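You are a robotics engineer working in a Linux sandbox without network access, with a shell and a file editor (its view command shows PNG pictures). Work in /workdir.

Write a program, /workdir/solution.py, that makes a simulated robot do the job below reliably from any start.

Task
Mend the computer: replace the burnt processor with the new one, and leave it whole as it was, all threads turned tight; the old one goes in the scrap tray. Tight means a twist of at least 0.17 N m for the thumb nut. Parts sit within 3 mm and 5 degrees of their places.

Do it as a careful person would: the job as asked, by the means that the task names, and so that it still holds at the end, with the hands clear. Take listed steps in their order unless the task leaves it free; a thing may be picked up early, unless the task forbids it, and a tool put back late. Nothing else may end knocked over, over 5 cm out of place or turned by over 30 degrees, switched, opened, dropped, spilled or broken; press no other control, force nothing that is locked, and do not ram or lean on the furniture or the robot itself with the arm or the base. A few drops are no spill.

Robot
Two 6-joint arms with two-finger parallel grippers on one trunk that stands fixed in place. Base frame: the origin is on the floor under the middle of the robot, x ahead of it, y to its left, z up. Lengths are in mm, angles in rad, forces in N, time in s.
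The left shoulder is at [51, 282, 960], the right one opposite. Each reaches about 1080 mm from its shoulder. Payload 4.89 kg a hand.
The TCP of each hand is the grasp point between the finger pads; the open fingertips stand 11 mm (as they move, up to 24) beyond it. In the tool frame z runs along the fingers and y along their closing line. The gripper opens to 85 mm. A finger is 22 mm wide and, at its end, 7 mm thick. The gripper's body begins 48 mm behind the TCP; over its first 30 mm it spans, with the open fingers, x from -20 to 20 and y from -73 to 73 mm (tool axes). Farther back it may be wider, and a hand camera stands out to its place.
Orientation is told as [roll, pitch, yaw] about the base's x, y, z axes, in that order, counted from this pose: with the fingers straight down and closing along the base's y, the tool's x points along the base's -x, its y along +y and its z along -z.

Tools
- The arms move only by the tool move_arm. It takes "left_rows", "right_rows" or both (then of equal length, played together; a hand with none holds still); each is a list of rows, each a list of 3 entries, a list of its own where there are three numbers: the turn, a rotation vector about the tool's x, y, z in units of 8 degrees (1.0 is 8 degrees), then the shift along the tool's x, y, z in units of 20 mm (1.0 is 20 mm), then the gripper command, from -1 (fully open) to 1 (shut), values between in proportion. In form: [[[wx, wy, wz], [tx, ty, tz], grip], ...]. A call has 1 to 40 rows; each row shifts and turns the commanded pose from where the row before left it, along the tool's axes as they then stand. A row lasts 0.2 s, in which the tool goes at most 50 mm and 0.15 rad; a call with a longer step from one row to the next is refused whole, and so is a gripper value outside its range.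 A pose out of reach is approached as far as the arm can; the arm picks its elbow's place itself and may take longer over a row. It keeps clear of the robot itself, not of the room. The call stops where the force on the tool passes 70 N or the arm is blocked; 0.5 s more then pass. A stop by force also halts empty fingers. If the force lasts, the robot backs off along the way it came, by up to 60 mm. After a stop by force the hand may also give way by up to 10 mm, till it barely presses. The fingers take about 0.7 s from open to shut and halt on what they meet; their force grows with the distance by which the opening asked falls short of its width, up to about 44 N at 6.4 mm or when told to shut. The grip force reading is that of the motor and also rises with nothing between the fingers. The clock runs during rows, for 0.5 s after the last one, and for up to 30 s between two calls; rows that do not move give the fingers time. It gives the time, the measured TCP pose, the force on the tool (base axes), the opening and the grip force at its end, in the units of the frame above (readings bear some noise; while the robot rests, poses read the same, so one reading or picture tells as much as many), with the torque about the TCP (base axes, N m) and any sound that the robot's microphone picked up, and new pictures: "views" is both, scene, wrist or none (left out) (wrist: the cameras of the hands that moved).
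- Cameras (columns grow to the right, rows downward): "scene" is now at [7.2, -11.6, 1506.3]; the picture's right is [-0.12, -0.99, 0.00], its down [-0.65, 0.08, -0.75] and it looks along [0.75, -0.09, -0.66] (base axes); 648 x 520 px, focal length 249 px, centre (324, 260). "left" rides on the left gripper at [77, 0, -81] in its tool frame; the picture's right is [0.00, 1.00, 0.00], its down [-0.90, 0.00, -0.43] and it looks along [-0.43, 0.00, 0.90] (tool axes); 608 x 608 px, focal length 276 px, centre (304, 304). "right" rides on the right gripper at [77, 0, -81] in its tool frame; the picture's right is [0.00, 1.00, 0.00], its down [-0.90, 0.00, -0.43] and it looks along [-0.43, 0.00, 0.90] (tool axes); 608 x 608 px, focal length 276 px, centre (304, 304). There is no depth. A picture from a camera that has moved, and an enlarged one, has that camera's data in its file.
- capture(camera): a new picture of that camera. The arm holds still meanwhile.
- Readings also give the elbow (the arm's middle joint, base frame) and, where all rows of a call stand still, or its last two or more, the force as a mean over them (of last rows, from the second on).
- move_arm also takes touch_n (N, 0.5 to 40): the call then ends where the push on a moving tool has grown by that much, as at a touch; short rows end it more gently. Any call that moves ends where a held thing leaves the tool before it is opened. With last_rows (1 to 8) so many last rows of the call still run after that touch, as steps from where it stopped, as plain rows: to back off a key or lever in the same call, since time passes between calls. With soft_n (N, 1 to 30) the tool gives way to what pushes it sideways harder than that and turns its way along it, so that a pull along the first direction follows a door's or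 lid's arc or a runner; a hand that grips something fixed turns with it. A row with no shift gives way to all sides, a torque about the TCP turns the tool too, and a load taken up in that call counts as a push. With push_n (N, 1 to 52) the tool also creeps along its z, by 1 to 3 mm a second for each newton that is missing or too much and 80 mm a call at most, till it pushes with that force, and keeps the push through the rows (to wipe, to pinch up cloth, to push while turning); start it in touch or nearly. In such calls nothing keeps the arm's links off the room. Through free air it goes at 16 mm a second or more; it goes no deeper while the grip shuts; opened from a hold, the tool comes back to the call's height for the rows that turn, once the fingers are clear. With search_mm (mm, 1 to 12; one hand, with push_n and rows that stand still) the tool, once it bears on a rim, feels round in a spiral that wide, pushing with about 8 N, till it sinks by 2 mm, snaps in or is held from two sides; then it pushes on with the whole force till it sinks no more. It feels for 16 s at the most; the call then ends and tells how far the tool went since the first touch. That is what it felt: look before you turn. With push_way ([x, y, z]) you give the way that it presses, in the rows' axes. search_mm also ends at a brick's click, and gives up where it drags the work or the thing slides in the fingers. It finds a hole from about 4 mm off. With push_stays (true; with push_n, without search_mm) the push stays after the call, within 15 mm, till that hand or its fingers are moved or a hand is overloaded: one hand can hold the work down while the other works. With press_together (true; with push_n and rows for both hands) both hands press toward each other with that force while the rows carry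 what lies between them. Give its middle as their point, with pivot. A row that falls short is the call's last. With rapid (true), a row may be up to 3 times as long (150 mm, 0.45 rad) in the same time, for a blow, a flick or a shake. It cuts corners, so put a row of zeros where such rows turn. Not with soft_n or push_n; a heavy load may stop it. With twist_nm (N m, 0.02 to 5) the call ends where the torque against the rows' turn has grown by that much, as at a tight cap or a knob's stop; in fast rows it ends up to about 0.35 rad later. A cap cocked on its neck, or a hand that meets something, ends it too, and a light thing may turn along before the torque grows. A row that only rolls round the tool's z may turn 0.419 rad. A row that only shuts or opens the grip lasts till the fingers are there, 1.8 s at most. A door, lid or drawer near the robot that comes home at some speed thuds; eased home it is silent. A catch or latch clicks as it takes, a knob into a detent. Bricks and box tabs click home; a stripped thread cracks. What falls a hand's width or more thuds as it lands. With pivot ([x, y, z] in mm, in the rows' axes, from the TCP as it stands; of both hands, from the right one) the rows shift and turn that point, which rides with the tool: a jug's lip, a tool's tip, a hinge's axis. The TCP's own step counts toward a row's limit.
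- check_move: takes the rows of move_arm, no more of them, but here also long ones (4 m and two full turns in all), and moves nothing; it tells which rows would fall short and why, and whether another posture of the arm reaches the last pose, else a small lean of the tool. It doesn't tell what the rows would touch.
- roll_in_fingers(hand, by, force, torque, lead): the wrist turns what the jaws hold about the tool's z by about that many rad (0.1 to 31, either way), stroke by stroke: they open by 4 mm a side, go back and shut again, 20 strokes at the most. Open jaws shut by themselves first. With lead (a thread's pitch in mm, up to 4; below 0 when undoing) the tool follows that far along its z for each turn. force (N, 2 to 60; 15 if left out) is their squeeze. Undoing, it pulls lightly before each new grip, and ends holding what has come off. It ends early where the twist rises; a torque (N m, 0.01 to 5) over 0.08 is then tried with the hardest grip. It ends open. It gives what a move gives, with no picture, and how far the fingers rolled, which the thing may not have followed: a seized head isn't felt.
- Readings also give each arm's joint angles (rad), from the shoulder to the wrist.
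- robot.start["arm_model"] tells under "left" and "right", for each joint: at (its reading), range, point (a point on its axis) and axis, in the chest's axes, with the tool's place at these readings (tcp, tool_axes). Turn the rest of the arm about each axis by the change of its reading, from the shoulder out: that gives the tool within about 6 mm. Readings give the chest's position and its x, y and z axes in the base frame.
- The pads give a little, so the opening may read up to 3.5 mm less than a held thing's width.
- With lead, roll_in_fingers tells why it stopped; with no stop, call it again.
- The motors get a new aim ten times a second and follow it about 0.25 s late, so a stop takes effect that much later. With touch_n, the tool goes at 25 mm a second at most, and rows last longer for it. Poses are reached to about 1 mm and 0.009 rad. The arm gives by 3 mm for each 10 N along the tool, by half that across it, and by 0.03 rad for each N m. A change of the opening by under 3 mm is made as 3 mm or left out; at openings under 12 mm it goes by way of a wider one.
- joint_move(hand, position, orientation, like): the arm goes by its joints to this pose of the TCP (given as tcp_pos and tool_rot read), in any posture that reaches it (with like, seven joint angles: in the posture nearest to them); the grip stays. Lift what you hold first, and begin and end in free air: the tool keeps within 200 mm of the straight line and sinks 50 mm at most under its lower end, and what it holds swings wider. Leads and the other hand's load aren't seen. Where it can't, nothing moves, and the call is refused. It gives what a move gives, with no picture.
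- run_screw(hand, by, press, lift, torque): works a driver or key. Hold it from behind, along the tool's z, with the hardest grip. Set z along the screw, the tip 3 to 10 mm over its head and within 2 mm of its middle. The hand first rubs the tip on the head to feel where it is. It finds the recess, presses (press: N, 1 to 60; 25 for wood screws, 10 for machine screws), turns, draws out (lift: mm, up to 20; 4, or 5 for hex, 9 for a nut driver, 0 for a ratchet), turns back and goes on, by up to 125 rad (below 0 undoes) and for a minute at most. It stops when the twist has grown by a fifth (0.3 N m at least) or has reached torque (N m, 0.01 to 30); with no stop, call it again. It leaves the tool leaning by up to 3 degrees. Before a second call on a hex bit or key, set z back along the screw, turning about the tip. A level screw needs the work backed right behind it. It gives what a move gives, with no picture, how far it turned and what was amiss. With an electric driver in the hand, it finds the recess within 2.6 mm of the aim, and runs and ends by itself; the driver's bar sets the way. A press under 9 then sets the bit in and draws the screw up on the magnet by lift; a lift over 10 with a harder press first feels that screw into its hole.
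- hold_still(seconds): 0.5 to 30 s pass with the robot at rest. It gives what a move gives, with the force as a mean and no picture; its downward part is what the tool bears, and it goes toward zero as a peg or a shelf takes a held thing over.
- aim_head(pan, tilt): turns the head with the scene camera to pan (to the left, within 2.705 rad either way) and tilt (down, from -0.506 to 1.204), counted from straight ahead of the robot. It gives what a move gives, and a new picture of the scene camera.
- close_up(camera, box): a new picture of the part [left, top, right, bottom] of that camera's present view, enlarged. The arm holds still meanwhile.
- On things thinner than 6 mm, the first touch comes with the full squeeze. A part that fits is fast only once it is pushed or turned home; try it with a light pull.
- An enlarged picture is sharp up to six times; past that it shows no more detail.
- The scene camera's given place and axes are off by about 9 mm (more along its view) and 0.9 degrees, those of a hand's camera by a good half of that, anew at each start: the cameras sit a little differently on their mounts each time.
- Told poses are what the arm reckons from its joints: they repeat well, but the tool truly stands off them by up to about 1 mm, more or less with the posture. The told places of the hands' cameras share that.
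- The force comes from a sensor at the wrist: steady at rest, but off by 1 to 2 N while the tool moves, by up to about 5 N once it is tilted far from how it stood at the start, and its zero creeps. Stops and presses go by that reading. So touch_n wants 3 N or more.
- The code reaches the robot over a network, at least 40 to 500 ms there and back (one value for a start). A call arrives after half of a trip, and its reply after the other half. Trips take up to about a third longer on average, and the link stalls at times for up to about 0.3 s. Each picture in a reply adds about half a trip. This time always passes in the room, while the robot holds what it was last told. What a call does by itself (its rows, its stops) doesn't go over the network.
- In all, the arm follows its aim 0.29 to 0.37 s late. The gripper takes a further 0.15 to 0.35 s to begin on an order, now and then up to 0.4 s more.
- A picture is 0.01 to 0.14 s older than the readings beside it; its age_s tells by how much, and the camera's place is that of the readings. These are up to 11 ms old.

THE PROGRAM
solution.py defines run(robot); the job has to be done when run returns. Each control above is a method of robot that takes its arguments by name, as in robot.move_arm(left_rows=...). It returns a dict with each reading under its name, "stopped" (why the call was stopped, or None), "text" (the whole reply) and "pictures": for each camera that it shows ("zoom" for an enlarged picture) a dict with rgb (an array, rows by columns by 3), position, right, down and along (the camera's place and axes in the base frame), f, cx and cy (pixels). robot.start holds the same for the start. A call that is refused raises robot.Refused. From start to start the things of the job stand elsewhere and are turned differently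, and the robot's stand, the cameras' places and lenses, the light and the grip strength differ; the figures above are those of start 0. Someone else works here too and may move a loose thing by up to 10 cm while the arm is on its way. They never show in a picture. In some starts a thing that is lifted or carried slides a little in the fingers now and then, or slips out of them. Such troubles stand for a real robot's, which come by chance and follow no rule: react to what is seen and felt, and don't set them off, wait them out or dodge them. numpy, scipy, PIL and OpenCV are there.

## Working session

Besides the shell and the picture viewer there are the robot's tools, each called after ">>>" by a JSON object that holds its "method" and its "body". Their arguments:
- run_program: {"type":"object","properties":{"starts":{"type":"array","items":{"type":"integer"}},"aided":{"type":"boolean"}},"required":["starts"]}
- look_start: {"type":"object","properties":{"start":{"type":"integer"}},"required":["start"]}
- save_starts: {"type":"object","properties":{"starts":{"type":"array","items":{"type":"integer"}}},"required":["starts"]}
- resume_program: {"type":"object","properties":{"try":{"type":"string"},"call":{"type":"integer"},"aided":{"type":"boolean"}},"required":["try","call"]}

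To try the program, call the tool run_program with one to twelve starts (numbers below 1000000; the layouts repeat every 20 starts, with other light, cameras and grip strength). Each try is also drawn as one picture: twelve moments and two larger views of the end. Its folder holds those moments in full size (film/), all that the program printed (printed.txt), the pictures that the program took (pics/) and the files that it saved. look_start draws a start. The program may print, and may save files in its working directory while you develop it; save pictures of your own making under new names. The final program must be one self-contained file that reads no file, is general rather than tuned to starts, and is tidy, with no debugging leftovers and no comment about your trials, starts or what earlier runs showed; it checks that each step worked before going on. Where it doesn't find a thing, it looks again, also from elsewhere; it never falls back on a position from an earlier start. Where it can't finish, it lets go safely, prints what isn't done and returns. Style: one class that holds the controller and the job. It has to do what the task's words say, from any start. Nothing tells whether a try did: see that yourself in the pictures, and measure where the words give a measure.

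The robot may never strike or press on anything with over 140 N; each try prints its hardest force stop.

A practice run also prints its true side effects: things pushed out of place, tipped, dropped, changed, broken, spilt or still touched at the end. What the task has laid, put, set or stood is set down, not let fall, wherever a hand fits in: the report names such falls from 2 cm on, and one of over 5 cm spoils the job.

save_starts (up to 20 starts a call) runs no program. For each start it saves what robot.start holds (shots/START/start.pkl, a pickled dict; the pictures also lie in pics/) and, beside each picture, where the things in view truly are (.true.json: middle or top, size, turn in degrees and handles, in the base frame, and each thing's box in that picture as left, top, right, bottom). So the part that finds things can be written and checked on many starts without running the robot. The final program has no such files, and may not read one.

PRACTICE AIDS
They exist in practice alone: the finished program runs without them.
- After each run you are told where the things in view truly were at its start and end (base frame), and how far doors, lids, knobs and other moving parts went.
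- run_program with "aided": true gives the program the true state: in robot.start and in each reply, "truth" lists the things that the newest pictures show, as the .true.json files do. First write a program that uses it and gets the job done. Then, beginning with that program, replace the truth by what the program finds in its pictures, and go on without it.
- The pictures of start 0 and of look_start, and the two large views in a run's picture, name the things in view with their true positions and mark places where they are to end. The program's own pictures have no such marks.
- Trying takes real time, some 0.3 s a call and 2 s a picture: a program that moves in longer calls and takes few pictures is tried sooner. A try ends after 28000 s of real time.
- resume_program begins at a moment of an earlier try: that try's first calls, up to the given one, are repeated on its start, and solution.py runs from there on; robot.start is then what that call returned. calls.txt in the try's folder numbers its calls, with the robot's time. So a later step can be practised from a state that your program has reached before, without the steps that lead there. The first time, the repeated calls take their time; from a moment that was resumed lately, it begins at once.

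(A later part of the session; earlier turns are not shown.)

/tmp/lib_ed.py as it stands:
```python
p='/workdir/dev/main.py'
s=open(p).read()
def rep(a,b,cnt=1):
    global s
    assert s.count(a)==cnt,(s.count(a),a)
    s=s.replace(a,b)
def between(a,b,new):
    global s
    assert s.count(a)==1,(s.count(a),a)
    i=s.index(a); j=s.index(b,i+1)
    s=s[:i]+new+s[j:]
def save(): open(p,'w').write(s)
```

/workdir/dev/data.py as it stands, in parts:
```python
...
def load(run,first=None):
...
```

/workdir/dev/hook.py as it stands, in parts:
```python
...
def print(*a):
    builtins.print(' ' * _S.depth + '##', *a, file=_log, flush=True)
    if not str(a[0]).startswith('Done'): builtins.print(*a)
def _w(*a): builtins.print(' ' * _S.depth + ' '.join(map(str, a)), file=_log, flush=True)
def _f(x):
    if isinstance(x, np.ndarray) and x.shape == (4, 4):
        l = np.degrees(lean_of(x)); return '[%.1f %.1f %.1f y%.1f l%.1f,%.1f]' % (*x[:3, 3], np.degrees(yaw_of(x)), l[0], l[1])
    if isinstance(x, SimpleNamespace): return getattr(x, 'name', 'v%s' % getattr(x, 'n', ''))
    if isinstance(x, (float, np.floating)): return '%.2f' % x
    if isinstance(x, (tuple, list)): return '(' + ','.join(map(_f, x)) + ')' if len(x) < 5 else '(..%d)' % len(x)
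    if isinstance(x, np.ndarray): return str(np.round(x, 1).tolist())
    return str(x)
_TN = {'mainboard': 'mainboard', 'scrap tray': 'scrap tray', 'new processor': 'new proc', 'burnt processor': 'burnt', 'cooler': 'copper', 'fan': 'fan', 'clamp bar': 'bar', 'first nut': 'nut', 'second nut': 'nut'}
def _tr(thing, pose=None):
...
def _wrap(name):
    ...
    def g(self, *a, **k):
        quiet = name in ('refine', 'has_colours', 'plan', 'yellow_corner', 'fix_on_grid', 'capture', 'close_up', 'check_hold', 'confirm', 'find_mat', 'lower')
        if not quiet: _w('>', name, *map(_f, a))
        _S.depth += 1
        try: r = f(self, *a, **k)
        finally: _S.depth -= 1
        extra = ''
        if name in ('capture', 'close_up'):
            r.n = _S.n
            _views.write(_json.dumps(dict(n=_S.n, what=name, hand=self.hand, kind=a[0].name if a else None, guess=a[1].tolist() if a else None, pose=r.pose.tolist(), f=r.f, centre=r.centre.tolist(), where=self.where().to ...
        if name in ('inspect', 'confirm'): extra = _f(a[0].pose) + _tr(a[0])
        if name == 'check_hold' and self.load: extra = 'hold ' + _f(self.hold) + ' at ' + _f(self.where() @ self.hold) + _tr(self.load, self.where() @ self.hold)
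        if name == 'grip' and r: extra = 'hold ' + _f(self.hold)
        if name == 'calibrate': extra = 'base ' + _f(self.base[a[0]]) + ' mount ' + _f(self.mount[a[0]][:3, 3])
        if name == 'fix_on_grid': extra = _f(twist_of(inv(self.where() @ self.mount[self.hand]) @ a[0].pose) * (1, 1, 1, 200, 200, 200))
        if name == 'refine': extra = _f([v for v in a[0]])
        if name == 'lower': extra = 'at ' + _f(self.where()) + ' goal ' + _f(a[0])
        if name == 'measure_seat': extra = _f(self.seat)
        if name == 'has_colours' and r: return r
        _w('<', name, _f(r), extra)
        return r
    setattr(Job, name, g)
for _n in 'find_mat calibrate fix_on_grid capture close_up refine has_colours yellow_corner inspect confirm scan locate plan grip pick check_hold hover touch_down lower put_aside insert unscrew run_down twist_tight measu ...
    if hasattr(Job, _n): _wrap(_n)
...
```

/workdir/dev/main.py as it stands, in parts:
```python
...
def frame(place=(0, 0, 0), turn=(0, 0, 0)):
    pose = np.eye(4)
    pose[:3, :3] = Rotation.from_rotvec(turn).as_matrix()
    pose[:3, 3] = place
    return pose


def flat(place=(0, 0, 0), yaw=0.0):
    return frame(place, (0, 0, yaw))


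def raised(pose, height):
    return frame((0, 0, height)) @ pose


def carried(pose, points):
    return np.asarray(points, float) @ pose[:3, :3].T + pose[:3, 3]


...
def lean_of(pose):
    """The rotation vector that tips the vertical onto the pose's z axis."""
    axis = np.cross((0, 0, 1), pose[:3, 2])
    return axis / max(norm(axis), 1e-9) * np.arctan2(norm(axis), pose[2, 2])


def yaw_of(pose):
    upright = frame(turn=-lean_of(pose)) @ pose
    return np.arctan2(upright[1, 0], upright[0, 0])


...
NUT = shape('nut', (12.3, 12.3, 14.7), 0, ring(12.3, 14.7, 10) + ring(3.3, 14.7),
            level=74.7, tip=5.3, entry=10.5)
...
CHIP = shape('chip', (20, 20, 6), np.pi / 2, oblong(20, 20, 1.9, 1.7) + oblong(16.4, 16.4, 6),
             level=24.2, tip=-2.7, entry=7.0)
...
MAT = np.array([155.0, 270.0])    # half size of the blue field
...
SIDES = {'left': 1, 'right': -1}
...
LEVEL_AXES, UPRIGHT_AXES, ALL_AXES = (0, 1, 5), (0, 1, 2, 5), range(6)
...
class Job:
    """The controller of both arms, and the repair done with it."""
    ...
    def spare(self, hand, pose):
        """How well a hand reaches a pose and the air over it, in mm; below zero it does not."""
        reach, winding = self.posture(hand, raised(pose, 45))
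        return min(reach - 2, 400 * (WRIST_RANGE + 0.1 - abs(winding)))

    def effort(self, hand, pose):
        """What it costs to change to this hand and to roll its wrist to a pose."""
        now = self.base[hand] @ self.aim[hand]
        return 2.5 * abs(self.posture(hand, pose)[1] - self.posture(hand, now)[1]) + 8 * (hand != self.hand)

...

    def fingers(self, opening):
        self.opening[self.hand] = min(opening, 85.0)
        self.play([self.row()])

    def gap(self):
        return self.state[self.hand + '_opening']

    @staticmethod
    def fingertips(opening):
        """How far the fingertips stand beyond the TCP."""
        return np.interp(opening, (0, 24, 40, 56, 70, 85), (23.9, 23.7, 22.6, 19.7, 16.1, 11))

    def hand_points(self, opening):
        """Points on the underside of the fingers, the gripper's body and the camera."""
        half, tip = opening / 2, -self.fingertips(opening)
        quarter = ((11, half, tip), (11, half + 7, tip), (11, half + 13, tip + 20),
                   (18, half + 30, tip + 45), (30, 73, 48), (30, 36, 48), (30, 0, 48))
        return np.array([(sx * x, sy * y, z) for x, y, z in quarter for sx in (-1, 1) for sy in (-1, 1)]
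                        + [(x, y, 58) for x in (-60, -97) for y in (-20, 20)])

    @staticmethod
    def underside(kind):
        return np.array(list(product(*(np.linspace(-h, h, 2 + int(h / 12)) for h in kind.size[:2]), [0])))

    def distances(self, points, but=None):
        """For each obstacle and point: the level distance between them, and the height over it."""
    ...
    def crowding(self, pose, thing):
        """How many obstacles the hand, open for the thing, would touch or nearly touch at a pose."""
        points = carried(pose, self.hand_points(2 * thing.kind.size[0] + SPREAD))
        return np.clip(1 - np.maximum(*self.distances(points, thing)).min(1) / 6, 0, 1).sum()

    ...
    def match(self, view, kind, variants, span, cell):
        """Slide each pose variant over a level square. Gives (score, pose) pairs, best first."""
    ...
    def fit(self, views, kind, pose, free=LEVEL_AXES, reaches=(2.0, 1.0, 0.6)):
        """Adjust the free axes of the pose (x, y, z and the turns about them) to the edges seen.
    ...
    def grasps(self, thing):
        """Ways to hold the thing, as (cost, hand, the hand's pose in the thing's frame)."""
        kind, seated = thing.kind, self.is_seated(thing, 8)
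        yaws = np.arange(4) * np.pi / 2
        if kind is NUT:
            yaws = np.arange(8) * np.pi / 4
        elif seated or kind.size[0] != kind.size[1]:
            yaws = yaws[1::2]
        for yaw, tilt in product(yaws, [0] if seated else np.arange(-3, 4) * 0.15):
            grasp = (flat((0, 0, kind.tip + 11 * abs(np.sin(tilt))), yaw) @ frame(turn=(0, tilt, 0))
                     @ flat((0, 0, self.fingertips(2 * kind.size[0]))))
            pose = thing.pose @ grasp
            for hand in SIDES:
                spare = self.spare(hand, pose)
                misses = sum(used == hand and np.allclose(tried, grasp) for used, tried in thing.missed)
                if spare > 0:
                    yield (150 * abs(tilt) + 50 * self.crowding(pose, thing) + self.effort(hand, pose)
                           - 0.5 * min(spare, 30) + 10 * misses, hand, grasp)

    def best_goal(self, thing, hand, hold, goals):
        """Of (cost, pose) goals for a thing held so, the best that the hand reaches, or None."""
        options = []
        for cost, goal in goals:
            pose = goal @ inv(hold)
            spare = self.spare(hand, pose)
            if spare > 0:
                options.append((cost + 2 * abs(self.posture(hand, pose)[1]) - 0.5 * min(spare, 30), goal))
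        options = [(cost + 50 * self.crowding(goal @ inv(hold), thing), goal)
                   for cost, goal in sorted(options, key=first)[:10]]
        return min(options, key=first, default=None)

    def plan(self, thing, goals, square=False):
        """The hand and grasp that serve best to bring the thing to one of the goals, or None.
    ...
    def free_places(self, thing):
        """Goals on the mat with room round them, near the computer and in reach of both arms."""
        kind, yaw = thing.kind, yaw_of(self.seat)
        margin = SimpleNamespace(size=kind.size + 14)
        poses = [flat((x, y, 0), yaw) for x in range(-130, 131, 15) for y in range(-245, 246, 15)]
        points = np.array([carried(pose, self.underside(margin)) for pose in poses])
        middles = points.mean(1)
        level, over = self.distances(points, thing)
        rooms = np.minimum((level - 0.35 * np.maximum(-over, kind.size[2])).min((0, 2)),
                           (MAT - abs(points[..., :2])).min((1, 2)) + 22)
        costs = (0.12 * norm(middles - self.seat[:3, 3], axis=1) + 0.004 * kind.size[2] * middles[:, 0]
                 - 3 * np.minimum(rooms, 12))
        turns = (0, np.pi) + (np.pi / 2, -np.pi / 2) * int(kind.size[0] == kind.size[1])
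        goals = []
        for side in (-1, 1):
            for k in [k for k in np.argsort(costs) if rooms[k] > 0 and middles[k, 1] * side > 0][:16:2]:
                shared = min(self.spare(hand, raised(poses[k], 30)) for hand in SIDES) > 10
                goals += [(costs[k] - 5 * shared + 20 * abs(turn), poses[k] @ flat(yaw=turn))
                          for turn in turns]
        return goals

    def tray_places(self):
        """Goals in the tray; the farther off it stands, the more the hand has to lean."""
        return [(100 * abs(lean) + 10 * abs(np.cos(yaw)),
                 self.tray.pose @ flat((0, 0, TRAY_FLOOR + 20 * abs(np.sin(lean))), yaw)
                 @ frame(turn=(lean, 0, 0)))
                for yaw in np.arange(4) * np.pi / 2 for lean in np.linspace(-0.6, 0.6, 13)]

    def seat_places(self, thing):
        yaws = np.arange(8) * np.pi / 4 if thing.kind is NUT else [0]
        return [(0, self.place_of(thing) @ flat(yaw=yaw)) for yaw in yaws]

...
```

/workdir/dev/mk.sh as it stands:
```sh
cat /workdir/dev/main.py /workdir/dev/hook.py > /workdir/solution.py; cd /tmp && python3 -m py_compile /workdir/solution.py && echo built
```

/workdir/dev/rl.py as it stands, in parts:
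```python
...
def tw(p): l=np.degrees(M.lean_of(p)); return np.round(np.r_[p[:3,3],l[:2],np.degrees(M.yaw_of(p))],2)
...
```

```bash
cd /workdir && cat > /tmp/ed4.py <<'EOF'
exec(open('/tmp/lib_ed.py').read())
between('''        starts = [before] + [pose for''','''        if support > 0.5:
            self.hold''','''        pose, support = self.fit([view], kind, before, UPRIGHT_AXES)
        for _, start in [(support, pose)] + self.match(view, kind, slid, 12, 0.6)[:3]:
            other, rival = self.fit([view], kind, start, ALL_AXES)
            if rival > support + 0.07:
                pose, support = other, rival
''')
save()
EOF
python3 /tmp/ed4.py; cat > dev/b5.py <<'EOF'
exec(open('/workdir/dev/rl.py').read())
st=pickle.load(open('/workdir/shots/0/start.pkl','rb'))
for Cx,y0 in ((755.4,-120),(755.4,-70),(755.4,-20),(755.4,30),(755.4,80),(805.4,30)):
    j=M.Job(NS(start=st)); j.base=dict.fromkeys(M.SIDES,M.flat((-Cx-60,-y0,-749)))
    print('==',Cx,y0,'stances',[sum(j.spare(h,M.raised(M.frame((x,y*s,z),(r*s,p,0))@M.flat(yaw=w*s),-40))>0 for (x,y,z),(r,p),w in M.STANCES) for h,s in M.SIDES.items()])
    j.board.pose=j.seat=M.flat((-60,0,0))
    for part,y in zip(j.parts,(0,0,0,0,0,42,-42)): part.home=M.flat((0,y,part.kind.level)); part.pose=j.seat@part.home
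    j.new.pose=M.flat((90,170,8)); j.stands=[j.new.pose]; j.tray.pose=M.flat((100,-190,0))
    def do(part,goals,square=False,goals2=None):
        t=time.time(); pl=j.plan(part,goals,square)
        if pl is None: print('   ',part.name,'none'); return False
        h,g=pl; c,goal=j.best_goal(part,h,inv(g),goals)
        print('   %-16s %s tilt %3.0f yaw %4.0f -> %s crowd %.1f %.1f spare %.0f %.0f  %.1fs'%(part.name,h[0],np.degrees(norm(M.lean_of(g))),np.degrees(M.yaw_of(part.pose@g)),tw(goal).round(),j.crowding(part.pose@g,part),j.crowding(goal@g,part),j.spare(h,part.pose@g),j.spare(h,goal@g),time.time()-t))
        j.hand=h; j.aim[h]=inv(j.base[h])@goal@g; part.pose=goal; return True
    for p in j.stack[::-1]: do(p,j.free_places(p))
    do(j.burnt,j.tray_places())
    if not do(j.new,j.seat_places(j.new),True): do(j.new,j.free_places(j.new)); do(j.new,j.seat_places(j.new),True)
    for p in j.stack: do(p,j.seat_places(p),True)
EOF
python3 dev/b5.py | sed 's/  */ /g'
```

```text
== 755.4 -120 stances [np.int64(9), np.int64(11)]
 second nut r tilt 0 yaw 0 -> [-130. 130. 0. 0. 0. 0.] crowd 0.0 0.0 spare 160 159 0.2s
 first nut r tilt 0 yaw 0 -> [-70. 130. 0. 0. 0. 0.] crowd 0.0 0.0 spare 127 109 0.3s
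 clamp bar r tilt 0 yaw 90 -> [-10. 175. 0. 0. 0. 0.] crowd 1.6 0.0 spare 147 34 0.1s
 fan r tilt 0 yaw 90 -> [-115. 205. 0. 0. 0. 0.] crowd 0.6 0.0 spare 150 103 0.1s
 cooler r tilt 0 yaw 90 -> [-115. -200. 0. 0. 0. 0.] crowd 0.0 0.0 spare 155 270 0.1s
 burnt processor r tilt 0 yaw 90 -> [ 100. -190. 4. 0. 0. -90.] crowd 0.0 1.0 spare 158 56 0.1s
 new processor none
 new processor r tilt 17 yaw 0 -> [ -25. -170. 0. 0. 0. 0.] crowd 0.1 0.0 spare 18 256 0.2s
 new processor r tilt 0 yaw 90 -> [-60. 0. 24. 0. 0. 0.] crowd 0.0 0.0 spare 178 158 0.0s
 cooler r tilt 0 yaw 90 -> [-60. 0. 30. 0. 0. 0.] crowd 0.0 0.0 spare 270 155 0.0s
 fan r tilt 0 yaw 90 -> [-60. 0. 56. 0. 0. 0.] crowd 0.0 0.6 spare 103 150 0.1s
 clamp bar r tilt 0 yaw 90 -> [-60. 0. 69. 0. 0. 0.] crowd 0.0 1.6 spare 34 147 0.0s
 first nut r tilt 0 yaw 90 -> [-60. 42. 75. 0. 0. -90.] crowd 0.0 0.0 spare 109 127 0.2s
 second nut r tilt 0 yaw 0 -> [-60. -42. 75. 0. 0. 0.] crowd 0.0 0.0 spare 159 160 0.2s
== 755.4 -70 stances [np.int64(10), np.int64(11)]
 second nut r tilt 0 yaw 0 -> [-130. 130. 0. 0. 0. 0.] crowd 0.0 0.0 spare 142 130 0.3s
 first nut r tilt 0 yaw 0 -> [-70. 130. 0. 0. 0. 0.] crowd 0.0 0.0 spare 105 81 0.3s
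 clamp bar r tilt 0 yaw -90 -> [-100. -200. 0. 0. 0. 0.] crowd 1.6 0.0 spare 127 247 0.1s
 fan r tilt 0 yaw -90 -> [-100. 205. 0. 0. 0. 0.] crowd 0.6 0.0 spare 129 59 0.1s
 cooler r tilt 0 yaw -90 -> [ -25. -200. 0. 0. 0. 0.] crowd 0.0 0.0 spare 134 172 0.0s
 burnt processor r tilt 0 yaw -90 -> [ 100. -190. 4. 0. 0. 90.] crowd 0.0 1.0 spare 137 48 0.1s
 new processor l tilt 0 yaw -90 -> [-60. 0. 24. 0. 0. 0.] crowd 0.1 0.0 spare 14 65 0.0s
 cooler r tilt 0 yaw 90 -> [-60. 0. 30. 0. 0. 0.] crowd 0.0 0.0 spare 172 134 0.0s
 fan r tilt 0 yaw 90 -> [-60. 0. 56. 0. 0. 0.] crowd 0.0 0.6 spare 59 129 0.1s
 clamp bar r tilt 0 yaw 90 -> [-60. 0. 69. 0. 0. 0.] crowd 0.0 1.6 spare 247 127 0.0s
 first nut r tilt 0 yaw 90 -> [-60. 42. 75. 0. 0. -90.] crowd 0.0 0.0 spare 81 105 0.2s
 second nut r tilt 0 yaw 0 -> [-60. -42. 75. 0. 0. 0.] crowd 0.0 0.0 spare 130 142 0.2s
== 755.4 -20 stances [np.int64(10), np.int64(11)]
 second nut r tilt 0 yaw 45 -> [-130. 130. 0. 0. 0. 0.] crowd 0.0 0.0 spare 120 98 0.3s
 first nut r tilt 0 yaw 45 -> [-70. 130. 0. 0. 0. 0.] crowd 0.0 0.0 spare 79 51 0.3s
 clamp bar r tilt 0 yaw 90 -> [-100. -200. 0. 0. 0. 0.] crowd 1.6 0.0 spare 103 234 0.1s
 fan r tilt 0 yaw 90 -> [-100. 205. 0. 0. 0. 0.] crowd 0.6 0.0 spare 106 26 0.1s
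 cooler r tilt 0 yaw 90 -> [ -25. -200. 0. 0. 0. 0.] crowd 0.0 0.0 spare 110 160 0.0s
 burnt processor r tilt 0 yaw 90 -> [ 100. -190. 4. 0. 0. -90.] crowd 0.0 1.0 spare 113 38 0.1s
 new processor l tilt 0 yaw -90 -> [-60. 0. 24. 0. 0. 0.] crowd 0.1 0.0 spare 30 93 0.0s
 cooler r tilt 0 yaw 90 -> [-60. 0. 30. 0. 0. 0.] crowd 0.0 0.0 spare 160 110 0.0s
 fan r tilt 0 yaw 90 -> [-60. 0. 56. 0. 0. 0.] crowd 0.0 0.6 spare 26 106 0.0s
 clamp bar r tilt 0 yaw 90 -> [-60. 0. 69. 0. 0. 0.] crowd 0.0 1.6 spare 234 103 0.0s
 first nut r tilt 0 yaw 90 -> [-60. 42. 75. 0. 0. -45.] crowd 0.0 0.0 spare 51 79 0.2s
 second nut r tilt 0 yaw 45 -> [-60. -42. 75. 0. 0. -45.] crowd 0.0 0.0 spare 98 120 0.2s
== 755.4 30 stances [np.int64(11), np.int64(10)]
 second nut r tilt 0 yaw 45 -> [-130. 130. 0. 0. 0. 0.] crowd 0.0 0.0 spare 97 65 0.3s
 first nut r tilt 0 yaw 45 -> [-130. -155. 0. 0. 0. 0.] crowd 0.0 0.0 spare 52 227 0.3s
 clamp bar r tilt 0 yaw 90 -> [ -70. -200. 0. 0. 0. 0.] crowd 1.6 0.0 spare 78 189 0.1s
 fan l tilt 0 yaw -90 -> [-55. 145. 0. 0. 0. 0.] crowd 0.6 0.0 spare 110 176 0.1s
 cooler none
 burnt processor r tilt 0 yaw 90 -> [ 100. -190. 4. 0. 0. -90.] crowd 1.0 1.0 spare 87 24 0.1s
 new processor l tilt 0 yaw -90 -> [-60. 0. 24. 0. 0. 0.] crowd 0.1 1.0 spare 44 118 0.0s
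 cooler l tilt 0 yaw -90 -> [-60. 0. 30. 0. 0. 0.] crowd 0.0 0.0 spare 115 115 0.0s
 fan l tilt 0 yaw -90 -> [-60. 0. 56. 0. 0. 0.] crowd 0.0 0.6 spare 176 110 0.0s
 clamp bar l tilt 0 yaw -90 -> [-60. 0. 69. 0. 0. 0.] crowd 0.0 1.6 spare 14 108 0.0s
 first nut l tilt 0 yaw -90 -> [-60. 42. 75. 0. 0. 90.] crowd 0.0 0.0 spare 88 125 0.2s
 second nut l tilt 0 yaw 0 -> [-60. -42. 75. 0. 0. 0.] crowd 0.0 0.0 spare 241 85 0.2s
== 755.4 80 stances [np.int64(11), np.int64(10)]
 second nut r tilt 0 yaw 45 -> [-130. 130. 0. 0. 0. 0.] crowd 0.0 0.0 spare 71 30 0.3s
 first nut r tilt 0 yaw 45 -> [-130. -155. 0. 0. 0. 0.] crowd 0.0 0.0 spare 23 204 0.3s
 clamp bar r tilt 0 yaw 90 -> [ -70. -200. 0. 0. 0. 0.] crowd 1.6 0.0 spare 50 171 0.1s
 fan r tilt 0 yaw 90 -> [ -10. -170. 0. 0. 0. 0.] crowd 0.6 0.0 spare 52 103 0.1s
 cooler l tilt 0 yaw -90 -> [-40. 175. 0. 0. 0. 0.] crowd 0.0 0.0 spare 138 184 0.0s
 burnt processor r tilt 0 yaw 90 -> [ 100. -190. 6. -0. -6. -90.] crowd 0.0 1.0 spare 59 34 0.1s
 new processor l tilt 0 yaw -90 -> [-60. 0. 24. 0. 0. 0.] crowd 0.1 0.0 spare 56 141 0.0s
 cooler l tilt 0 yaw -90 -> [-60. 0. 30. 0. 0. 0.] crowd 0.0 0.0 spare 184 138 0.0s
 fan l tilt 0 yaw -90 -> [-60. 0. 56. 0. 0. 0.] crowd 0.0 0.6 spare 15 133 0.1s
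 clamp bar l tilt 0 yaw -90 -> [-60. 0. 69. 0. 0. 0.] crowd 0.0 1.6 spare 46 131 0.0s
 first nut l tilt 0 yaw -90 -> [-60. 42. 75. 0. 0. 90.] crowd 0.0 0.0 spare 120 145 0.2s
 second nut l tilt 0 yaw 0 -> [-60. -42. 75. 0. 0. 0.] crowd 0.0 0.0 spare 259 109 0.2s
== 805.4 30 stances [np.int64(10), np.int64(10)]
 second nut r tilt 0 yaw 45 -> [-130. 130. 0. 0. 0. 0.] crowd 0.0 0.0 spare 54 27 0.3s
 first nut l tilt 0 yaw 0 -> [-130. -155. 0. 0. 0. 0.] crowd 0.0 0.0 spare 81 50 0.3s
 clamp bar l tilt 0 yaw 90 -> [-70. 175. 0. 0. 0. 0.] crowd 1.6 0.0 spare 65 153 0.1s
 fan l tilt 0 yaw 90 -> [ 5. 145. 0. 0. 0. 0.] crowd 0.6 0.0 spare 67 71 0.1s
 cooler r tilt 0 yaw 90 -> [ -40. -200. 0. 0. 0. 0.] crowd 0.0 0.0 spare 42 112 0.0s
 burnt processor r tilt 0 yaw 90 -> [ 100. -190. 8. -0. -11. -90.] crowd 0.0 1.0 spare 45 27 0.1s
 new processor none
 new processor l tilt 9 yaw 0 -> [-130. 205. 0. 0. 0. 0.] crowd 0.1 0.0 spare 35 259 0.2s
 new processor l tilt 0 yaw -90 -> [-60. 0. 24. 0. 0. 0.] crowd 0.0 0.0 spare 219 74 0.0s
 cooler r tilt 0 yaw 90 -> [-60. 0. 30. 0. 0. 0.] crowd 0.0 0.0 spare 112 42 0.0s
 fan l tilt 0 yaw -90 -> [-60. 0. 56. 0. 0. 0.] crowd 0.0 0.6 spare 71 67 0.0s
 clamp bar l tilt 0 yaw -90 -> [-60. 0. 69. 0. 0. 0.] crowd 0.0 1.6 spare 153 65 0.0s
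 first nut l tilt 0 yaw -90 -> [-60. 42. 75. 0. 0. 90.] crowd 0.0 0.0 spare 50 81 0.2s
 second nut l tilt 0 yaw 0 -> [-60. -42. 75. 0. 0. 0.] crowd 0.0 0.0 spare 194 42 0.2s
```

```bash
cd /workdir && cat > /tmp/ed5.py <<'EOF'
exec(open('/tmp/lib_ed.py').read())
between('''        margin = SimpleNamespace(size=kind.size + 14)''','''        turns = (0, np.pi)''','''        margin = SimpleNamespace(size=kind.size + (14, 14 if kind in (NUT, CHIP) else 6, 0))
        poses = [flat((x, y, 0), yaw) for x in range(-130, 131, 15) for y in range(-245, 246, 15)]
        points = np.array([carried(pose, self.underside(margin)) for pose in poses])
        middles = points.mean(1)
        level, over = self.distances(points, thing)
        rooms = np.min([(level - 0.35 * np.maximum(-over, kind.size[2])).min((0, 2)),
                        (MAT - abs(points[..., :2])).min((1, 2)) + 12,
                        norm(points - self.stands[0][:3, 3], axis=2).min(1) - 60], axis=0)
        costs = (0.12 * norm(middles - self.seat[:3, 3], axis=1) + 0.004 * kind.size[2] * middles[:, 0]
                 - 5 * np.minimum(rooms, 6))
''')
rep("if rooms[k] > 0 and middles","if rooms[k] > -5 and middles")
rep("0.5 * min(spare, 30) + 10 * misses","0.4 * min(spare, 50) + 10 * misses")
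rep("- 0.5 * min(spare, 30), goal))","- 0.4 * min(spare, 50), goal))")
save()
EOF
python3 /tmp/ed5.py; python3 dev/b5.py | sed 's/  */ /g' | grep -v '\[-60. [-0-9]*\. [2-7]' | cut -c1-100
```

```text
== 755.4 -120 stances [np.int64(9), np.int64(11)]
 second nut r tilt 0 yaw 0 -> [-130. 130. 0. 0. 0. 0.] crowd 0.0 0.0 spare 160 159 0.3s
 first nut r tilt 0 yaw 0 -> [-70. 130. 0. 0. 0. 0.] crowd 0.0 0.0 spare 127 109 0.4s
 clamp bar r tilt 0 yaw 90 -> [-10. 160. 0. 0. 0. 0.] crowd 1.6 0.0 spare 147 42 0.1s
 fan r tilt 0 yaw 90 -> [-115. 190. 0. 0. 0. 0.] crowd 0.6 0.0 spare 150 112 0.2s
 cooler r tilt 0 yaw 90 -> [-115. -185. 0. 0. 0. 0.] crowd 0.0 0.0 spare 155 267 0.1s
 burnt processor r tilt 0 yaw 90 -> [ 100. -190. 4. 0. 0. -90.] crowd 0.0 1.0 spare 158 56 0.1s
 new processor none
 new processor r tilt 17 yaw 0 -> [ -25. -155. 0. 0. 0. 0.] crowd 0.1 0.0 spare 18 253 0.4s
== 755.4 -70 stances [np.int64(10), np.int64(11)]
 second nut r tilt 0 yaw 0 -> [-130. 130. 0. 0. 0. 0.] crowd 0.0 0.0 spare 142 130 0.4s
 first nut r tilt 0 yaw 0 -> [-70. 130. 0. 0. 0. 0.] crowd 0.0 0.0 spare 105 81 0.3s
 clamp bar r tilt 0 yaw -90 -> [-100. -185. 0. 0. 0. 0.] crowd 1.6 0.0 spare 127 243 0.2s
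 fan r tilt 0 yaw -90 -> [-115. 190. 0. 0. 0. 0.] crowd 0.6 0.0 spare 129 80 0.2s
 cooler r tilt 0 yaw -90 -> [ -25. -185. 0. 0. 0. 0.] crowd 0.0 0.0 spare 134 169 0.1s
 burnt processor r tilt 0 yaw -90 -> [ 100. -190. 4. 0. 0. 90.] crowd 0.0 1.0 spare 137 48 0.1s
== 755.4 -20 stances [np.int64(10), np.int64(11)]
 second nut r tilt 0 yaw 45 -> [-130. 130. 0. 0. 0. 0.] crowd 0.0 0.0 spare 120 98 0.5s
 first nut r tilt 0 yaw 45 -> [-70. 130. 0. 0. 0. 0.] crowd 0.0 0.0 spare 79 51 0.3s
 clamp bar r tilt 0 yaw 90 -> [-100. -185. 0. 0. 0. 0.] crowd 1.6 0.0 spare 103 229 0.1s
 fan r tilt 0 yaw 90 -> [-115. 190. 0. 0. 0. 0.] crowd 0.6 0.0 spare 106 47 0.1s
 cooler r tilt 0 yaw 90 -> [ -25. -185. 0. 0. 0. 0.] crowd 0.0 0.0 spare 110 156 0.1s
 burnt processor r tilt 0 yaw 90 -> [ 100. -190. 4. 0. 0. -90.] crowd 0.0 1.0 spare 113 38 0.1s
== 755.4 30 stances [np.int64(11), np.int64(10)]
 second nut r tilt 0 yaw 45 -> [-130. 130. 0. 0. 0. 0.] crowd 0.0 0.0 spare 97 65 0.4s
 first nut r tilt 0 yaw 45 -> [-130. -155. 0. 0. 0. 0.] crowd 0.0 0.0 spare 52 227 0.4s
 clamp bar r tilt 0 yaw 90 -> [ -70. -185. 0. 0. 0. 0.] crowd 1.6 0.0 spare 78 184 0.1s
 fan r tilt 0 yaw 90 -> [ -10. -155. 0. 0. 0. 0.] crowd 0.6 0.0 spare 80 117 0.2s
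 cooler l tilt 0 yaw -90 -> [-115. 220. 0. 0. 0. 0.] crowd 0.0 0.0 spare 115 255 0.1s
 burnt processor r tilt 0 yaw 90 -> [ 100. -190. 6. -0. -6. -90.] crowd 0.0 1.0 spare 87 50 0.1s
== 755.4 80 stances [np.int64(11), np.int64(10)]
 second nut r tilt 0 yaw 45 -> [-130. -155. 0. 0. 0. 0.] crowd 0.0 0.0 spare 71 204 0.5s
 first nut l tilt 0 yaw 0 -> [-130. 130. 0. 0. 0. 0.] crowd 0.0 0.0 spare 145 259 0.5s
 clamp bar l tilt 0 yaw -90 -> [ -70. -185. 0. 0. 0. 0.] crowd 1.6 0.0 spare 131 55 0.1s
 fan l tilt 0 yaw -90 -> [-55. 130. 0. 0. 0. 0.] crowd 0.6 0.0 spare 133 187 0.2s
 cooler l tilt 0 yaw -90 -> [-115. 220. 0. 0. 0. 0.] crowd 0.0 0.0 spare 138 266 0.1s
 burnt processor r tilt 0 yaw 90 -> [ 100. -190. 6. -0. -6. -90.] crowd 0.0 1.0 spare 59 34 0.1s
== 805.4 30 stances [np.int64(10), np.int64(10)]
 second nut r tilt 0 yaw 0 -> [-130. -155. 0. 0. 0. 0.] crowd 0.0 0.0 spare 54 181 0.4s
 first nut l tilt 0 yaw 0 -> [-130. 130. 0. 0. 0. 0.] crowd 0.0 0.0 spare 81 194 0.4s
 clamp bar l tilt 0 yaw -90 -> [-70. 160. 0. 0. 0. 0.] crowd 1.6 0.0 spare 65 148 0.1s
 fan l tilt 0 yaw -90 -> [-10. 235. 0. 0. 0. 0.] crowd 0.6 0.0 spare 67 108 0.1s
 cooler r tilt 0 yaw 90 -> [ -55. -185. 0. 0. 0. 0.] crowd 0.0 0.0 spare 42 122 0.1s
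 burnt processor r tilt 0 yaw 90 -> [ 100. -190. 6. -0. -6. -90.] crowd 0.0 1.0 spare 45 2 0.1s
 new processor none
 new processor l tilt 9 yaw 0 -> [-10. 145. 0. 0. 0. 0.] crowd 0.1 0.0 spare 35 126 0.4s
```

```bash
cd /workdir && cat > /tmp/ed6.py <<'EOF'
exec(open('/tmp/lib_ed.py').read())
rep('''    def effort(self''','''    @staticmethod
    def strain(spare):
        """What it costs to work with so little reach to spare."""
        return np.interp(spare, (0, 12, 50), (30, 14, 0))

    def effort(self''')
rep("- 0.4 * min(spare, 50) + 10 * misses","+ self.strain(spare) + 10 * misses")
rep("- 0.4 * min(spare, 50), goal))","+ self.strain(spare), goal))")
save()
p='/workdir/dev/hook.py'; s=open(p).read()
rep("'plan', 'yellow_corner',","'plan', 'turned_to_mark',")
rep("for _n in 'find_mat calibrate fix_on_grid capture close_up refine has_colours yellow_corner inspect confirm scan locate plan grip pick check_hold hover touch_down lower put_aside insert unscrew run_down twist_tight measure_seat follow_board into_tray'","for _n in 'find_mat calibrate fix_on_grid capture close_up refine has_colours turned_to_mark inspect confirm search locate plan grip pick check_hold hover touch_down lower put_aside insert unscrew run_down twist_tight read_socket follow_board into_tray'")
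rep("if name == 'measure_seat'","if name == 'read_socket'")
rep("        if name == 'has_colours' and r: return r\n","        if name == 'has_colours' and (r or a[1].f < 330): return r\n        if name == 'calibrate': _w('<', name, len(r), extra); return r\n")
rep("    if isinstance(x, np.ndarray): return str(np.round(x, 1).tolist())\n","    if isinstance(x, np.ndarray): return str(np.round(x, 1).tolist())\n    if hasattr(x, '__next__'): return 'gen'\n")
save()
EOF
python3 /tmp/ed6.py; python3 -m pyflakes dev/main.py 2>/dev/null; python3 dev/b5.py | grep -c none; sh dev/mk.sh
```

```text
2
built
```

>>> {"method": "run_program", "body": {"starts": [0,1,2,3,4,5,6,7,8,9,10,11], "aided": true}}

```text
start 0: the program ran to its end; ended at 1056 s after 572 calls; force stops 0; side effects: none; picture: runs/014_start0/film.png
truly, at the start (base frame, mm): new processor middle [905.0, 50.0, 760.0], turned -90.0 degrees; copper cooler middle [755.0, -120.0, 798.0], turned -90.0 degrees; cooler fan middle [755.0, -120.0, 811.0], turned -90.0 degrees; clamp bar middle [755.0, -120.0, 821.0], turned -90.0 degrees; thumb nut middle [755.0, -78.0, 831.0], turned -90.0 degrees; thumb nut middle [755.0, -162.0, 831.0], turned -90.0 degrees; retro scrap top [915.0, -310.0, 753.0], turned -90.0 degrees
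truly, at the end (base frame, mm): new processor middle [755.0, -120.0, 776.0], turned -90.0 degrees; copper cooler middle [755.0, -121.0, 798.0], turned -90.0 degrees; cooler fan middle [754.0, -121.0, 811.0], turned -91.0 degrees; clamp bar middle [756.0, -121.0, 821.0], turned -90.0 degrees; thumb nut middle [755.0, -78.0, 831.0], turned -126.0 degrees; thumb nut middle [755.0, -162.0, 831.0], turned 49.0 degrees; burnt processor middle [913.0, -310.0, 756.0], turned 0.0 degrees; retro scrap top [915.0, -310.0, 753.0], turned -90.0 degrees

start 1: the program ran to its end; ended at 1106 s after 550 calls; force stops 0; side effects: none; picture: runs/014_start1/film.png
truly, at the start (base frame, mm): new processor middle [905.0, 150.0, 760.0], turned -90.0 degrees; copper cooler middle [755.0, -20.0, 798.0], turned -90.0 degrees; cooler fan middle [755.0, -20.0, 811.0], turned -90.0 degrees; clamp bar middle [755.0, -20.0, 821.0], turned -90.0 degrees; thumb nut middle [755.0, 22.0, 831.0], turned -90.0 degrees; thumb nut middle [755.0, -62.0, 831.0], turned -90.0 degrees; retro scrap top [915.0, -210.0, 753.0], turned -90.0 degrees; computer mainboard middle [780.0, -30.0, 791.0], turned -90.0 degrees; computer work board middle [815.0, -20.0, 748.0], turned -90.0 degrees
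truly, at the end (base frame, mm): copper cooler middle [755.0, -20.0, 798.0], turned -90.0 degrees; cooler fan middle [756.0, -21.0, 811.0], turned -90.0 degrees; clamp bar middle [755.0, -21.0, 821.0], turned -90.0 degrees; thumb nut middle [755.0, 21.0, 831.0], turned -166.0 degrees; thumb nut middle [755.0, -63.0, 831.0], turned -170.0 degrees; burnt processor middle [914.0, -210.0, 756.0], turned 0.0 degrees; retro scrap top [915.0, -210.0, 753.0], turned -90.0 degrees
Looking for the fan.

start 2: the program ran to its end; ended at 1057 s after 555 calls; force stops 0; side effects: none; picture: runs/014_start2/film.png
truly, at the start (base frame, mm): new processor middle [905.0, 150.0, 760.0], turned -90.0 degrees; copper cooler middle [755.0, -20.0, 798.0], turned -90.0 degrees; cooler fan middle [755.0, -20.0, 811.0], turned -90.0 degrees; clamp bar middle [755.0, -20.0, 821.0], turned -90.0 degrees; thumb nut middle [755.0, 22.0, 831.0], turned -90.0 degrees; thumb nut middle [755.0, -62.0, 831.0], turned -90.0 degrees; retro scrap top [915.0, -210.0, 753.0], turned -90.0 degrees; scrap tray middle [915.0, -210.0, 760.0], turned -90.0 degrees; computer mainboard middle [780.0, -30.0, 791.0], turned -90.0 degrees
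truly, at the end (base frame, mm): copper cooler middle [754.0, -19.0, 798.0], turned -90.0 degrees; cooler fan middle [754.0, -19.0, 811.0], turned -90.0 degrees; clamp bar middle [755.0, -20.0, 821.0], turned -90.0 degrees; thumb nut middle [755.0, -62.0, 831.0], turned -88.0 degrees; thumb nut middle [755.0, 22.0, 831.0], turned -114.0 degrees; burnt processor middle [913.0, -211.0, 756.0], turned 180.0 degrees; retro scrap top [915.0, -210.0, 753.0], turned -90.0 degrees
Looking for the first nut.
Looking for the second nut.

start 3: the program ran to its end; ended at 1066 s after 563 calls; force stops 0; side effects: none; picture: runs/014_start3/film.png
truly, at the start (base frame, mm): new processor middle [905.0, 150.0, 760.0], turned -90.0 degrees; copper cooler middle [755.0, -20.0, 798.0], turned -90.0 degrees; cooler fan middle [755.0, -20.0, 811.0], turned -90.0 degrees; clamp bar middle [755.0, -20.0, 821.0], turned -90.0 degrees; thumb nut middle [755.0, 22.0, 831.0], turned -90.0 degrees; thumb nut middle [755.0, -62.0, 831.0], turned -90.0 degrees; retro scrap top [915.0, -210.0, 753.0], turned -90.0 degrees
truly, at the end (base frame, mm): new processor middle [755.0, -20.0, 776.0], turned -90.0 degrees; copper cooler middle [755.0, -20.0, 798.0], turned -90.0 degrees; cooler fan middle [755.0, -21.0, 811.0], turned -90.0 degrees; clamp bar middle [755.0, -20.0, 821.0], turned -90.0 degrees; thumb nut middle [755.0, 22.0, 831.0], turned -104.0 degrees; thumb nut middle [755.0, -62.0, 831.0], turned 16.0 degrees; burnt processor middle [915.0, -211.0, 756.0], turned 0.0 degrees; retro scrap top [915.0, -210.0, 753.0], turned -90.0 degrees

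start 4: the program ran to its end; ended at 1088 s after 560 calls; force stops 0; side effects: none; picture: runs/014_start4/film.png
truly, at the start (base frame, mm): new processor middle [955.0, 200.0, 760.0], turned -90.0 degrees; copper cooler middle [805.0, 30.0, 798.0], turned -90.0 degrees; cooler fan middle [805.0, 30.0, 811.0], turned -90.0 degrees; clamp bar middle [805.0, 30.0, 821.0], turned -90.0 degrees; thumb nut middle [805.0, 72.0, 831.0], turned -90.0 degrees; thumb nut middle [805.0, -12.0, 831.0], turned -90.0 degrees; retro scrap top [965.0, -160.0, 753.0], turned -90.0 degrees; computer mainboard middle [830.0, 20.0, 791.0], turned -90.0 degrees
truly, at the end (base frame, mm): new processor middle [806.0, 30.0, 776.0], turned -90.0 degrees; copper cooler middle [806.0, 30.0, 798.0], turned -90.0 degrees; cooler fan middle [805.0, 30.0, 811.0], turned -90.0 degrees; clamp bar middle [805.0, 30.0, 821.0], turned -90.0 degrees; thumb nut middle [805.0, 72.0, 831.0], turned -125.0 degrees; thumb nut middle [805.0, -12.0, 831.0], turned -35.0 degrees; burnt processor middle [963.0, -159.0, 756.0], turned -180.0 degrees; retro scrap top [965.0, -160.0, 753.0], turned -90.0 degrees

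start 5: the program ran to its end; ended at 1055 s after 555 calls; force stops 0; side effects: none; picture: runs/014_start5/film.png
truly, at the start (base frame, mm): new processor middle [905.0, 250.0, 760.0], turned -90.0 degrees; copper cooler middle [755.0, 80.0, 798.0], turned -90.0 degrees; cooler fan middle [755.0, 80.0, 811.0], turned -90.0 degrees; clamp bar middle [755.0, 80.0, 821.0], turned -90.0 degrees; thumb nut middle [755.0, 122.0, 831.0], turned -90.0 degrees; thumb nut middle [755.0, 38.0, 831.0], turned -90.0 degrees; retro scrap top [915.0, -110.0, 753.0], turned -90.0 degrees; scrap tray middle [915.0, -110.0, 760.0], turned -90.0 degrees; computer mainboard middle [780.0, 70.0, 791.0], turned -90.0 degrees
truly, at the end (base frame, mm): copper cooler middle [755.0, 81.0, 798.0], turned -90.0 degrees; cooler fan middle [755.0, 81.0, 811.0], turned -91.0 degrees; clamp bar middle [755.0, 80.0, 821.0], turned -90.0 degrees; thumb nut middle [755.0, 122.0, 831.0], turned 50.0 degrees; thumb nut middle [754.0, 38.0, 831.0], turned -50.0 degrees; burnt processor middle [914.0, -109.0, 756.0], turned -180.0 degrees; retro scrap top [915.0, -110.0, 753.0], turned -90.0 degrees
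Looking for the second nut.

start 6: the program ran to its end; ended at 1238 s after 562 calls; force stops 0; side effects: none; picture: runs/014_start6/film.png
truly, at the start (base frame, mm): new processor middle [905.0, 150.0, 760.0], turned -90.0 degrees; copper cooler middle [755.0, -20.0, 798.0], turned -90.0 degrees; cooler fan middle [755.0, -20.0, 811.0], turned -90.0 degrees; clamp bar middle [755.0, -20.0, 821.0], turned -90.0 degrees; thumb nut middle [755.0, 22.0, 831.0], turned -90.0 degrees; thumb nut middle [755.0, -62.0, 831.0], turned -90.0 degrees; retro scrap top [915.0, -210.0, 753.0], turned -90.0 degrees; scrap tray middle [915.0, -210.0, 760.0], turned -90.0 degrees
truly, at the end (base frame, mm): new processor middle [755.0, -20.0, 776.0], turned -90.0 degrees; copper cooler middle [755.0, -19.0, 798.0], turned -91.0 degrees; cooler fan middle [754.0, -19.0, 811.0], turned -91.0 degrees; clamp bar middle [755.0, -19.0, 821.0], turned -90.0 degrees; thumb nut middle [755.0, 22.0, 831.0], turned 31.0 degrees; thumb nut middle [755.0, -62.0, 831.0], turned 13.0 degrees; burnt processor middle [913.0, -210.0, 756.0], turned 179.0 degrees; retro scrap top [915.0, -210.0, 753.0], turned -90.0 degrees
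The first nut has slipped out of the fingers.

start 7: the program ran to its end; ended at 1186 s after 590 calls; force stops 0; side effects: none; picture: runs/014_start7/film.png
truly, at the start (base frame, mm): new processor middle [905.0, 200.0, 760.0], turned -90.0 degrees; copper cooler middle [755.0, 30.0, 798.0], turned -90.0 degrees; cooler fan middle [755.0, 30.0, 811.0], turned -90.0 degrees; clamp bar middle [755.0, 30.0, 821.0], turned -90.0 degrees; thumb nut middle [755.0, 72.0, 831.0], turned -90.0 degrees; thumb nut middle [755.0, -12.0, 831.0], turned -90.0 degrees; retro scrap top [915.0, -160.0, 753.0], turned -90.0 degrees
truly, at the end (base frame, mm): new processor middle [755.0, 30.0, 776.0], turned -91.0 degrees; copper cooler middle [755.0, 29.0, 798.0], turned -90.0 degrees; cooler fan middle [754.0, 29.0, 811.0], turned -90.0 degrees; clamp bar middle [755.0, 29.0, 821.0], turned -90.0 degrees; thumb nut middle [755.0, 72.0, 831.0], turned 58.0 degrees; thumb nut middle [755.0, -12.0, 831.0], turned -170.0 degrees; burnt processor middle [915.0, -160.0, 756.0], turned 0.0 degrees; retro scrap top [915.0, -160.0, 753.0], turned -90.0 degrees

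start 8: the program ran to its end; ended at 1026 s after 548 calls; force stops 0; side effects: none; picture: runs/014_start8/film.png
truly, at the start (base frame, mm): new processor middle [905.0, 150.0, 760.0], turned -90.0 degrees; copper cooler middle [755.0, -20.0, 798.0], turned -90.0 degrees; cooler fan middle [755.0, -20.0, 811.0], turned -90.0 degrees; clamp bar middle [755.0, -20.0, 821.0], turned -90.0 degrees; thumb nut middle [755.0, 22.0, 831.0], turned -90.0 degrees; thumb nut middle [755.0, -62.0, 831.0], turned -90.0 degrees; retro scrap top [915.0, -210.0, 753.0], turned -90.0 degrees; computer mainboard middle [780.0, -30.0, 791.0], turned -90.0 degrees; computer work board middle [815.0, -20.0, 748.0], turned -90.0 degrees
truly, at the end (base frame, mm): copper cooler middle [755.0, -19.0, 798.0], turned -90.0 degrees; cooler fan middle [755.0, -20.0, 811.0], turned -90.0 degrees; clamp bar middle [755.0, -20.0, 821.0], turned -90.0 degrees; thumb nut middle [755.0, 22.0, 831.0], turned -166.0 degrees; thumb nut middle [755.0, -62.0, 831.0], turned -148.0 degrees; burnt processor middle [916.0, -209.0, 756.0], turned 180.0 degrees; retro scrap top [915.0, -210.0, 753.0], turned -90.0 degrees
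Looking for the second nut.

start 9: the program ran to its end; ended at 1642 s after 749 calls; force stops 10, the hardest at 81 N; side effects: retro frame was pushed out of place; picture: runs/014_start9/film.png
truly, at the start (base frame, mm): new processor middle [905.0, 100.0, 760.0], turned -90.0 degrees; copper cooler middle [755.0, -70.0, 798.0], turned -90.0 degrees; cooler fan middle [755.0, -70.0, 811.0], turned -90.0 degrees; clamp bar middle [755.0, -70.0, 821.0], turned -90.0 degrees; thumb nut middle [755.0, -28.0, 831.0], turned -90.0 degrees; thumb nut middle [755.0, -112.0, 831.0], turned -90.0 degrees; retro scrap top [915.0, -260.0, 753.0], turned -90.0 degrees; computer mainboard middle [780.0, -80.0, 791.0], turned -90.0 degrees
truly, at the end (base frame, mm): new processor middle [812.0, -261.0, 776.0], turned -31.0 degrees; copper cooler middle [812.0, -261.0, 798.0], turned -31.0 degrees; cooler fan middle [812.0, -260.0, 811.0], turned -31.0 degrees; clamp bar middle [813.0, -260.0, 820.0], turned -32.0 degrees; thumb nut middle [777.0, -239.0, 835.0], turned -127.0 degrees; thumb nut middle [756.0, -280.0, 772.0], turned -54.0 degrees; burnt processor middle [933.0, -380.0, 754.0], turned -139.0 degrees; retro scrap top [934.0, -389.0, 750.0], turned -52.0 degrees; computer mainboard middle [834.0, -244.0, 791.0], turned -31.0 degrees; computer work board middle [733.0, -151.0, 748.0], turned -86.0 degrees
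The second nut has slipped out of the fingers.
Looking for the second nut.
The second nut has slipped out of the fingers.
Looking for the first nut.
The burnt processor has slipped out of the fingers.
Looking for the cooler.
Looking for the second nut.
The second nut has slipped out of the fingers.
The second nut has slipped out of the fingers.
The second nut has slipped out of the fingers.
The second nut has slipped out of the fingers.
Looking for the mainboard.
The second nut has slipped out of the fingers.
Looking for the second nut.
The second nut has slipped out of the fingers.
The second nut has slipped out of the fingers.
Looking for the mainboard.
The second nut has slipped out of the fingers.
The second nut has slipped out of the fingers.
Stopped, as the second nut could not be put in its place.
Not done: put back the second nut; tighten the first nut; tighten the second nut; see that the burnt processor is still in the tray

start 10: the program ran to its end; ended at 1161 s after 662 calls; force stops 0; side effects: none; picture: runs/014_start10/film.png
truly, at the start (base frame, mm): new processor middle [955.0, 200.0, 760.0], turned -90.0 degrees; copper cooler middle [805.0, 30.0, 798.0], turned -90.0 degrees; cooler fan middle [805.0, 30.0, 811.0], turned -90.0 degrees; clamp bar middle [805.0, 30.0, 821.0], turned -90.0 degrees; thumb nut middle [805.0, 72.0, 831.0], turned -90.0 degrees; thumb nut middle [805.0, -12.0, 831.0], turned -90.0 degrees; retro scrap top [965.0, -160.0, 753.0], turned -90.0 degrees
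truly, at the end (base frame, mm): new processor middle [805.0, 29.0, 776.0], turned -90.0 degrees; copper cooler middle [804.0, 30.0, 798.0], turned -90.0 degrees; cooler fan middle [805.0, 30.0, 811.0], turned -90.0 degrees; clamp bar middle [805.0, 30.0, 821.0], turned -90.0 degrees; thumb nut middle [805.0, 72.0, 831.0], turned -34.0 degrees; thumb nut middle [805.0, -12.0, 831.0], turned -33.0 degrees; burnt processor middle [962.0, -161.0, 756.0], turned 180.0 degrees; retro scrap top [965.0, -160.0, 753.0], turned -90.0 degrees

start 11: the program ran to its end; ended at 1203 s after 561 calls; force stops 0; side effects: none; picture: runs/014_start11/film.png
truly, at the start (base frame, mm): new processor middle [955.0, 200.0, 760.0], turned -90.0 degrees; copper cooler middle [805.0, 30.0, 798.0], turned -90.0 degrees; cooler fan middle [805.0, 30.0, 811.0], turned -90.0 degrees; clamp bar middle [805.0, 30.0, 821.0], turned -90.0 degrees; thumb nut middle [805.0, 72.0, 831.0], turned -90.0 degrees; thumb nut middle [805.0, -12.0, 831.0], turned -90.0 degrees; retro scrap top [965.0, -160.0, 753.0], turned -90.0 degrees; computer mainboard middle [830.0, 20.0, 791.0], turned -90.0 degrees
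truly, at the end (base frame, mm): new processor middle [805.0, 30.0, 776.0], turned -90.0 degrees; copper cooler middle [804.0, 30.0, 798.0], turned -90.0 degrees; cooler fan middle [804.0, 30.0, 811.0], turned -91.0 degrees; clamp bar middle [804.0, 30.0, 821.0], turned -90.0 degrees; thumb nut middle [805.0, 72.0, 831.0], turned -30.0 degrees; thumb nut middle [805.0, -12.0, 831.0], turned -32.0 degrees; burnt processor middle [974.0, -141.0, 756.0], turned -148.0 degrees; retro scrap top [966.0, -160.0, 753.0], turned -91.0 degrees
The burnt processor has slipped out of the fingers.
```

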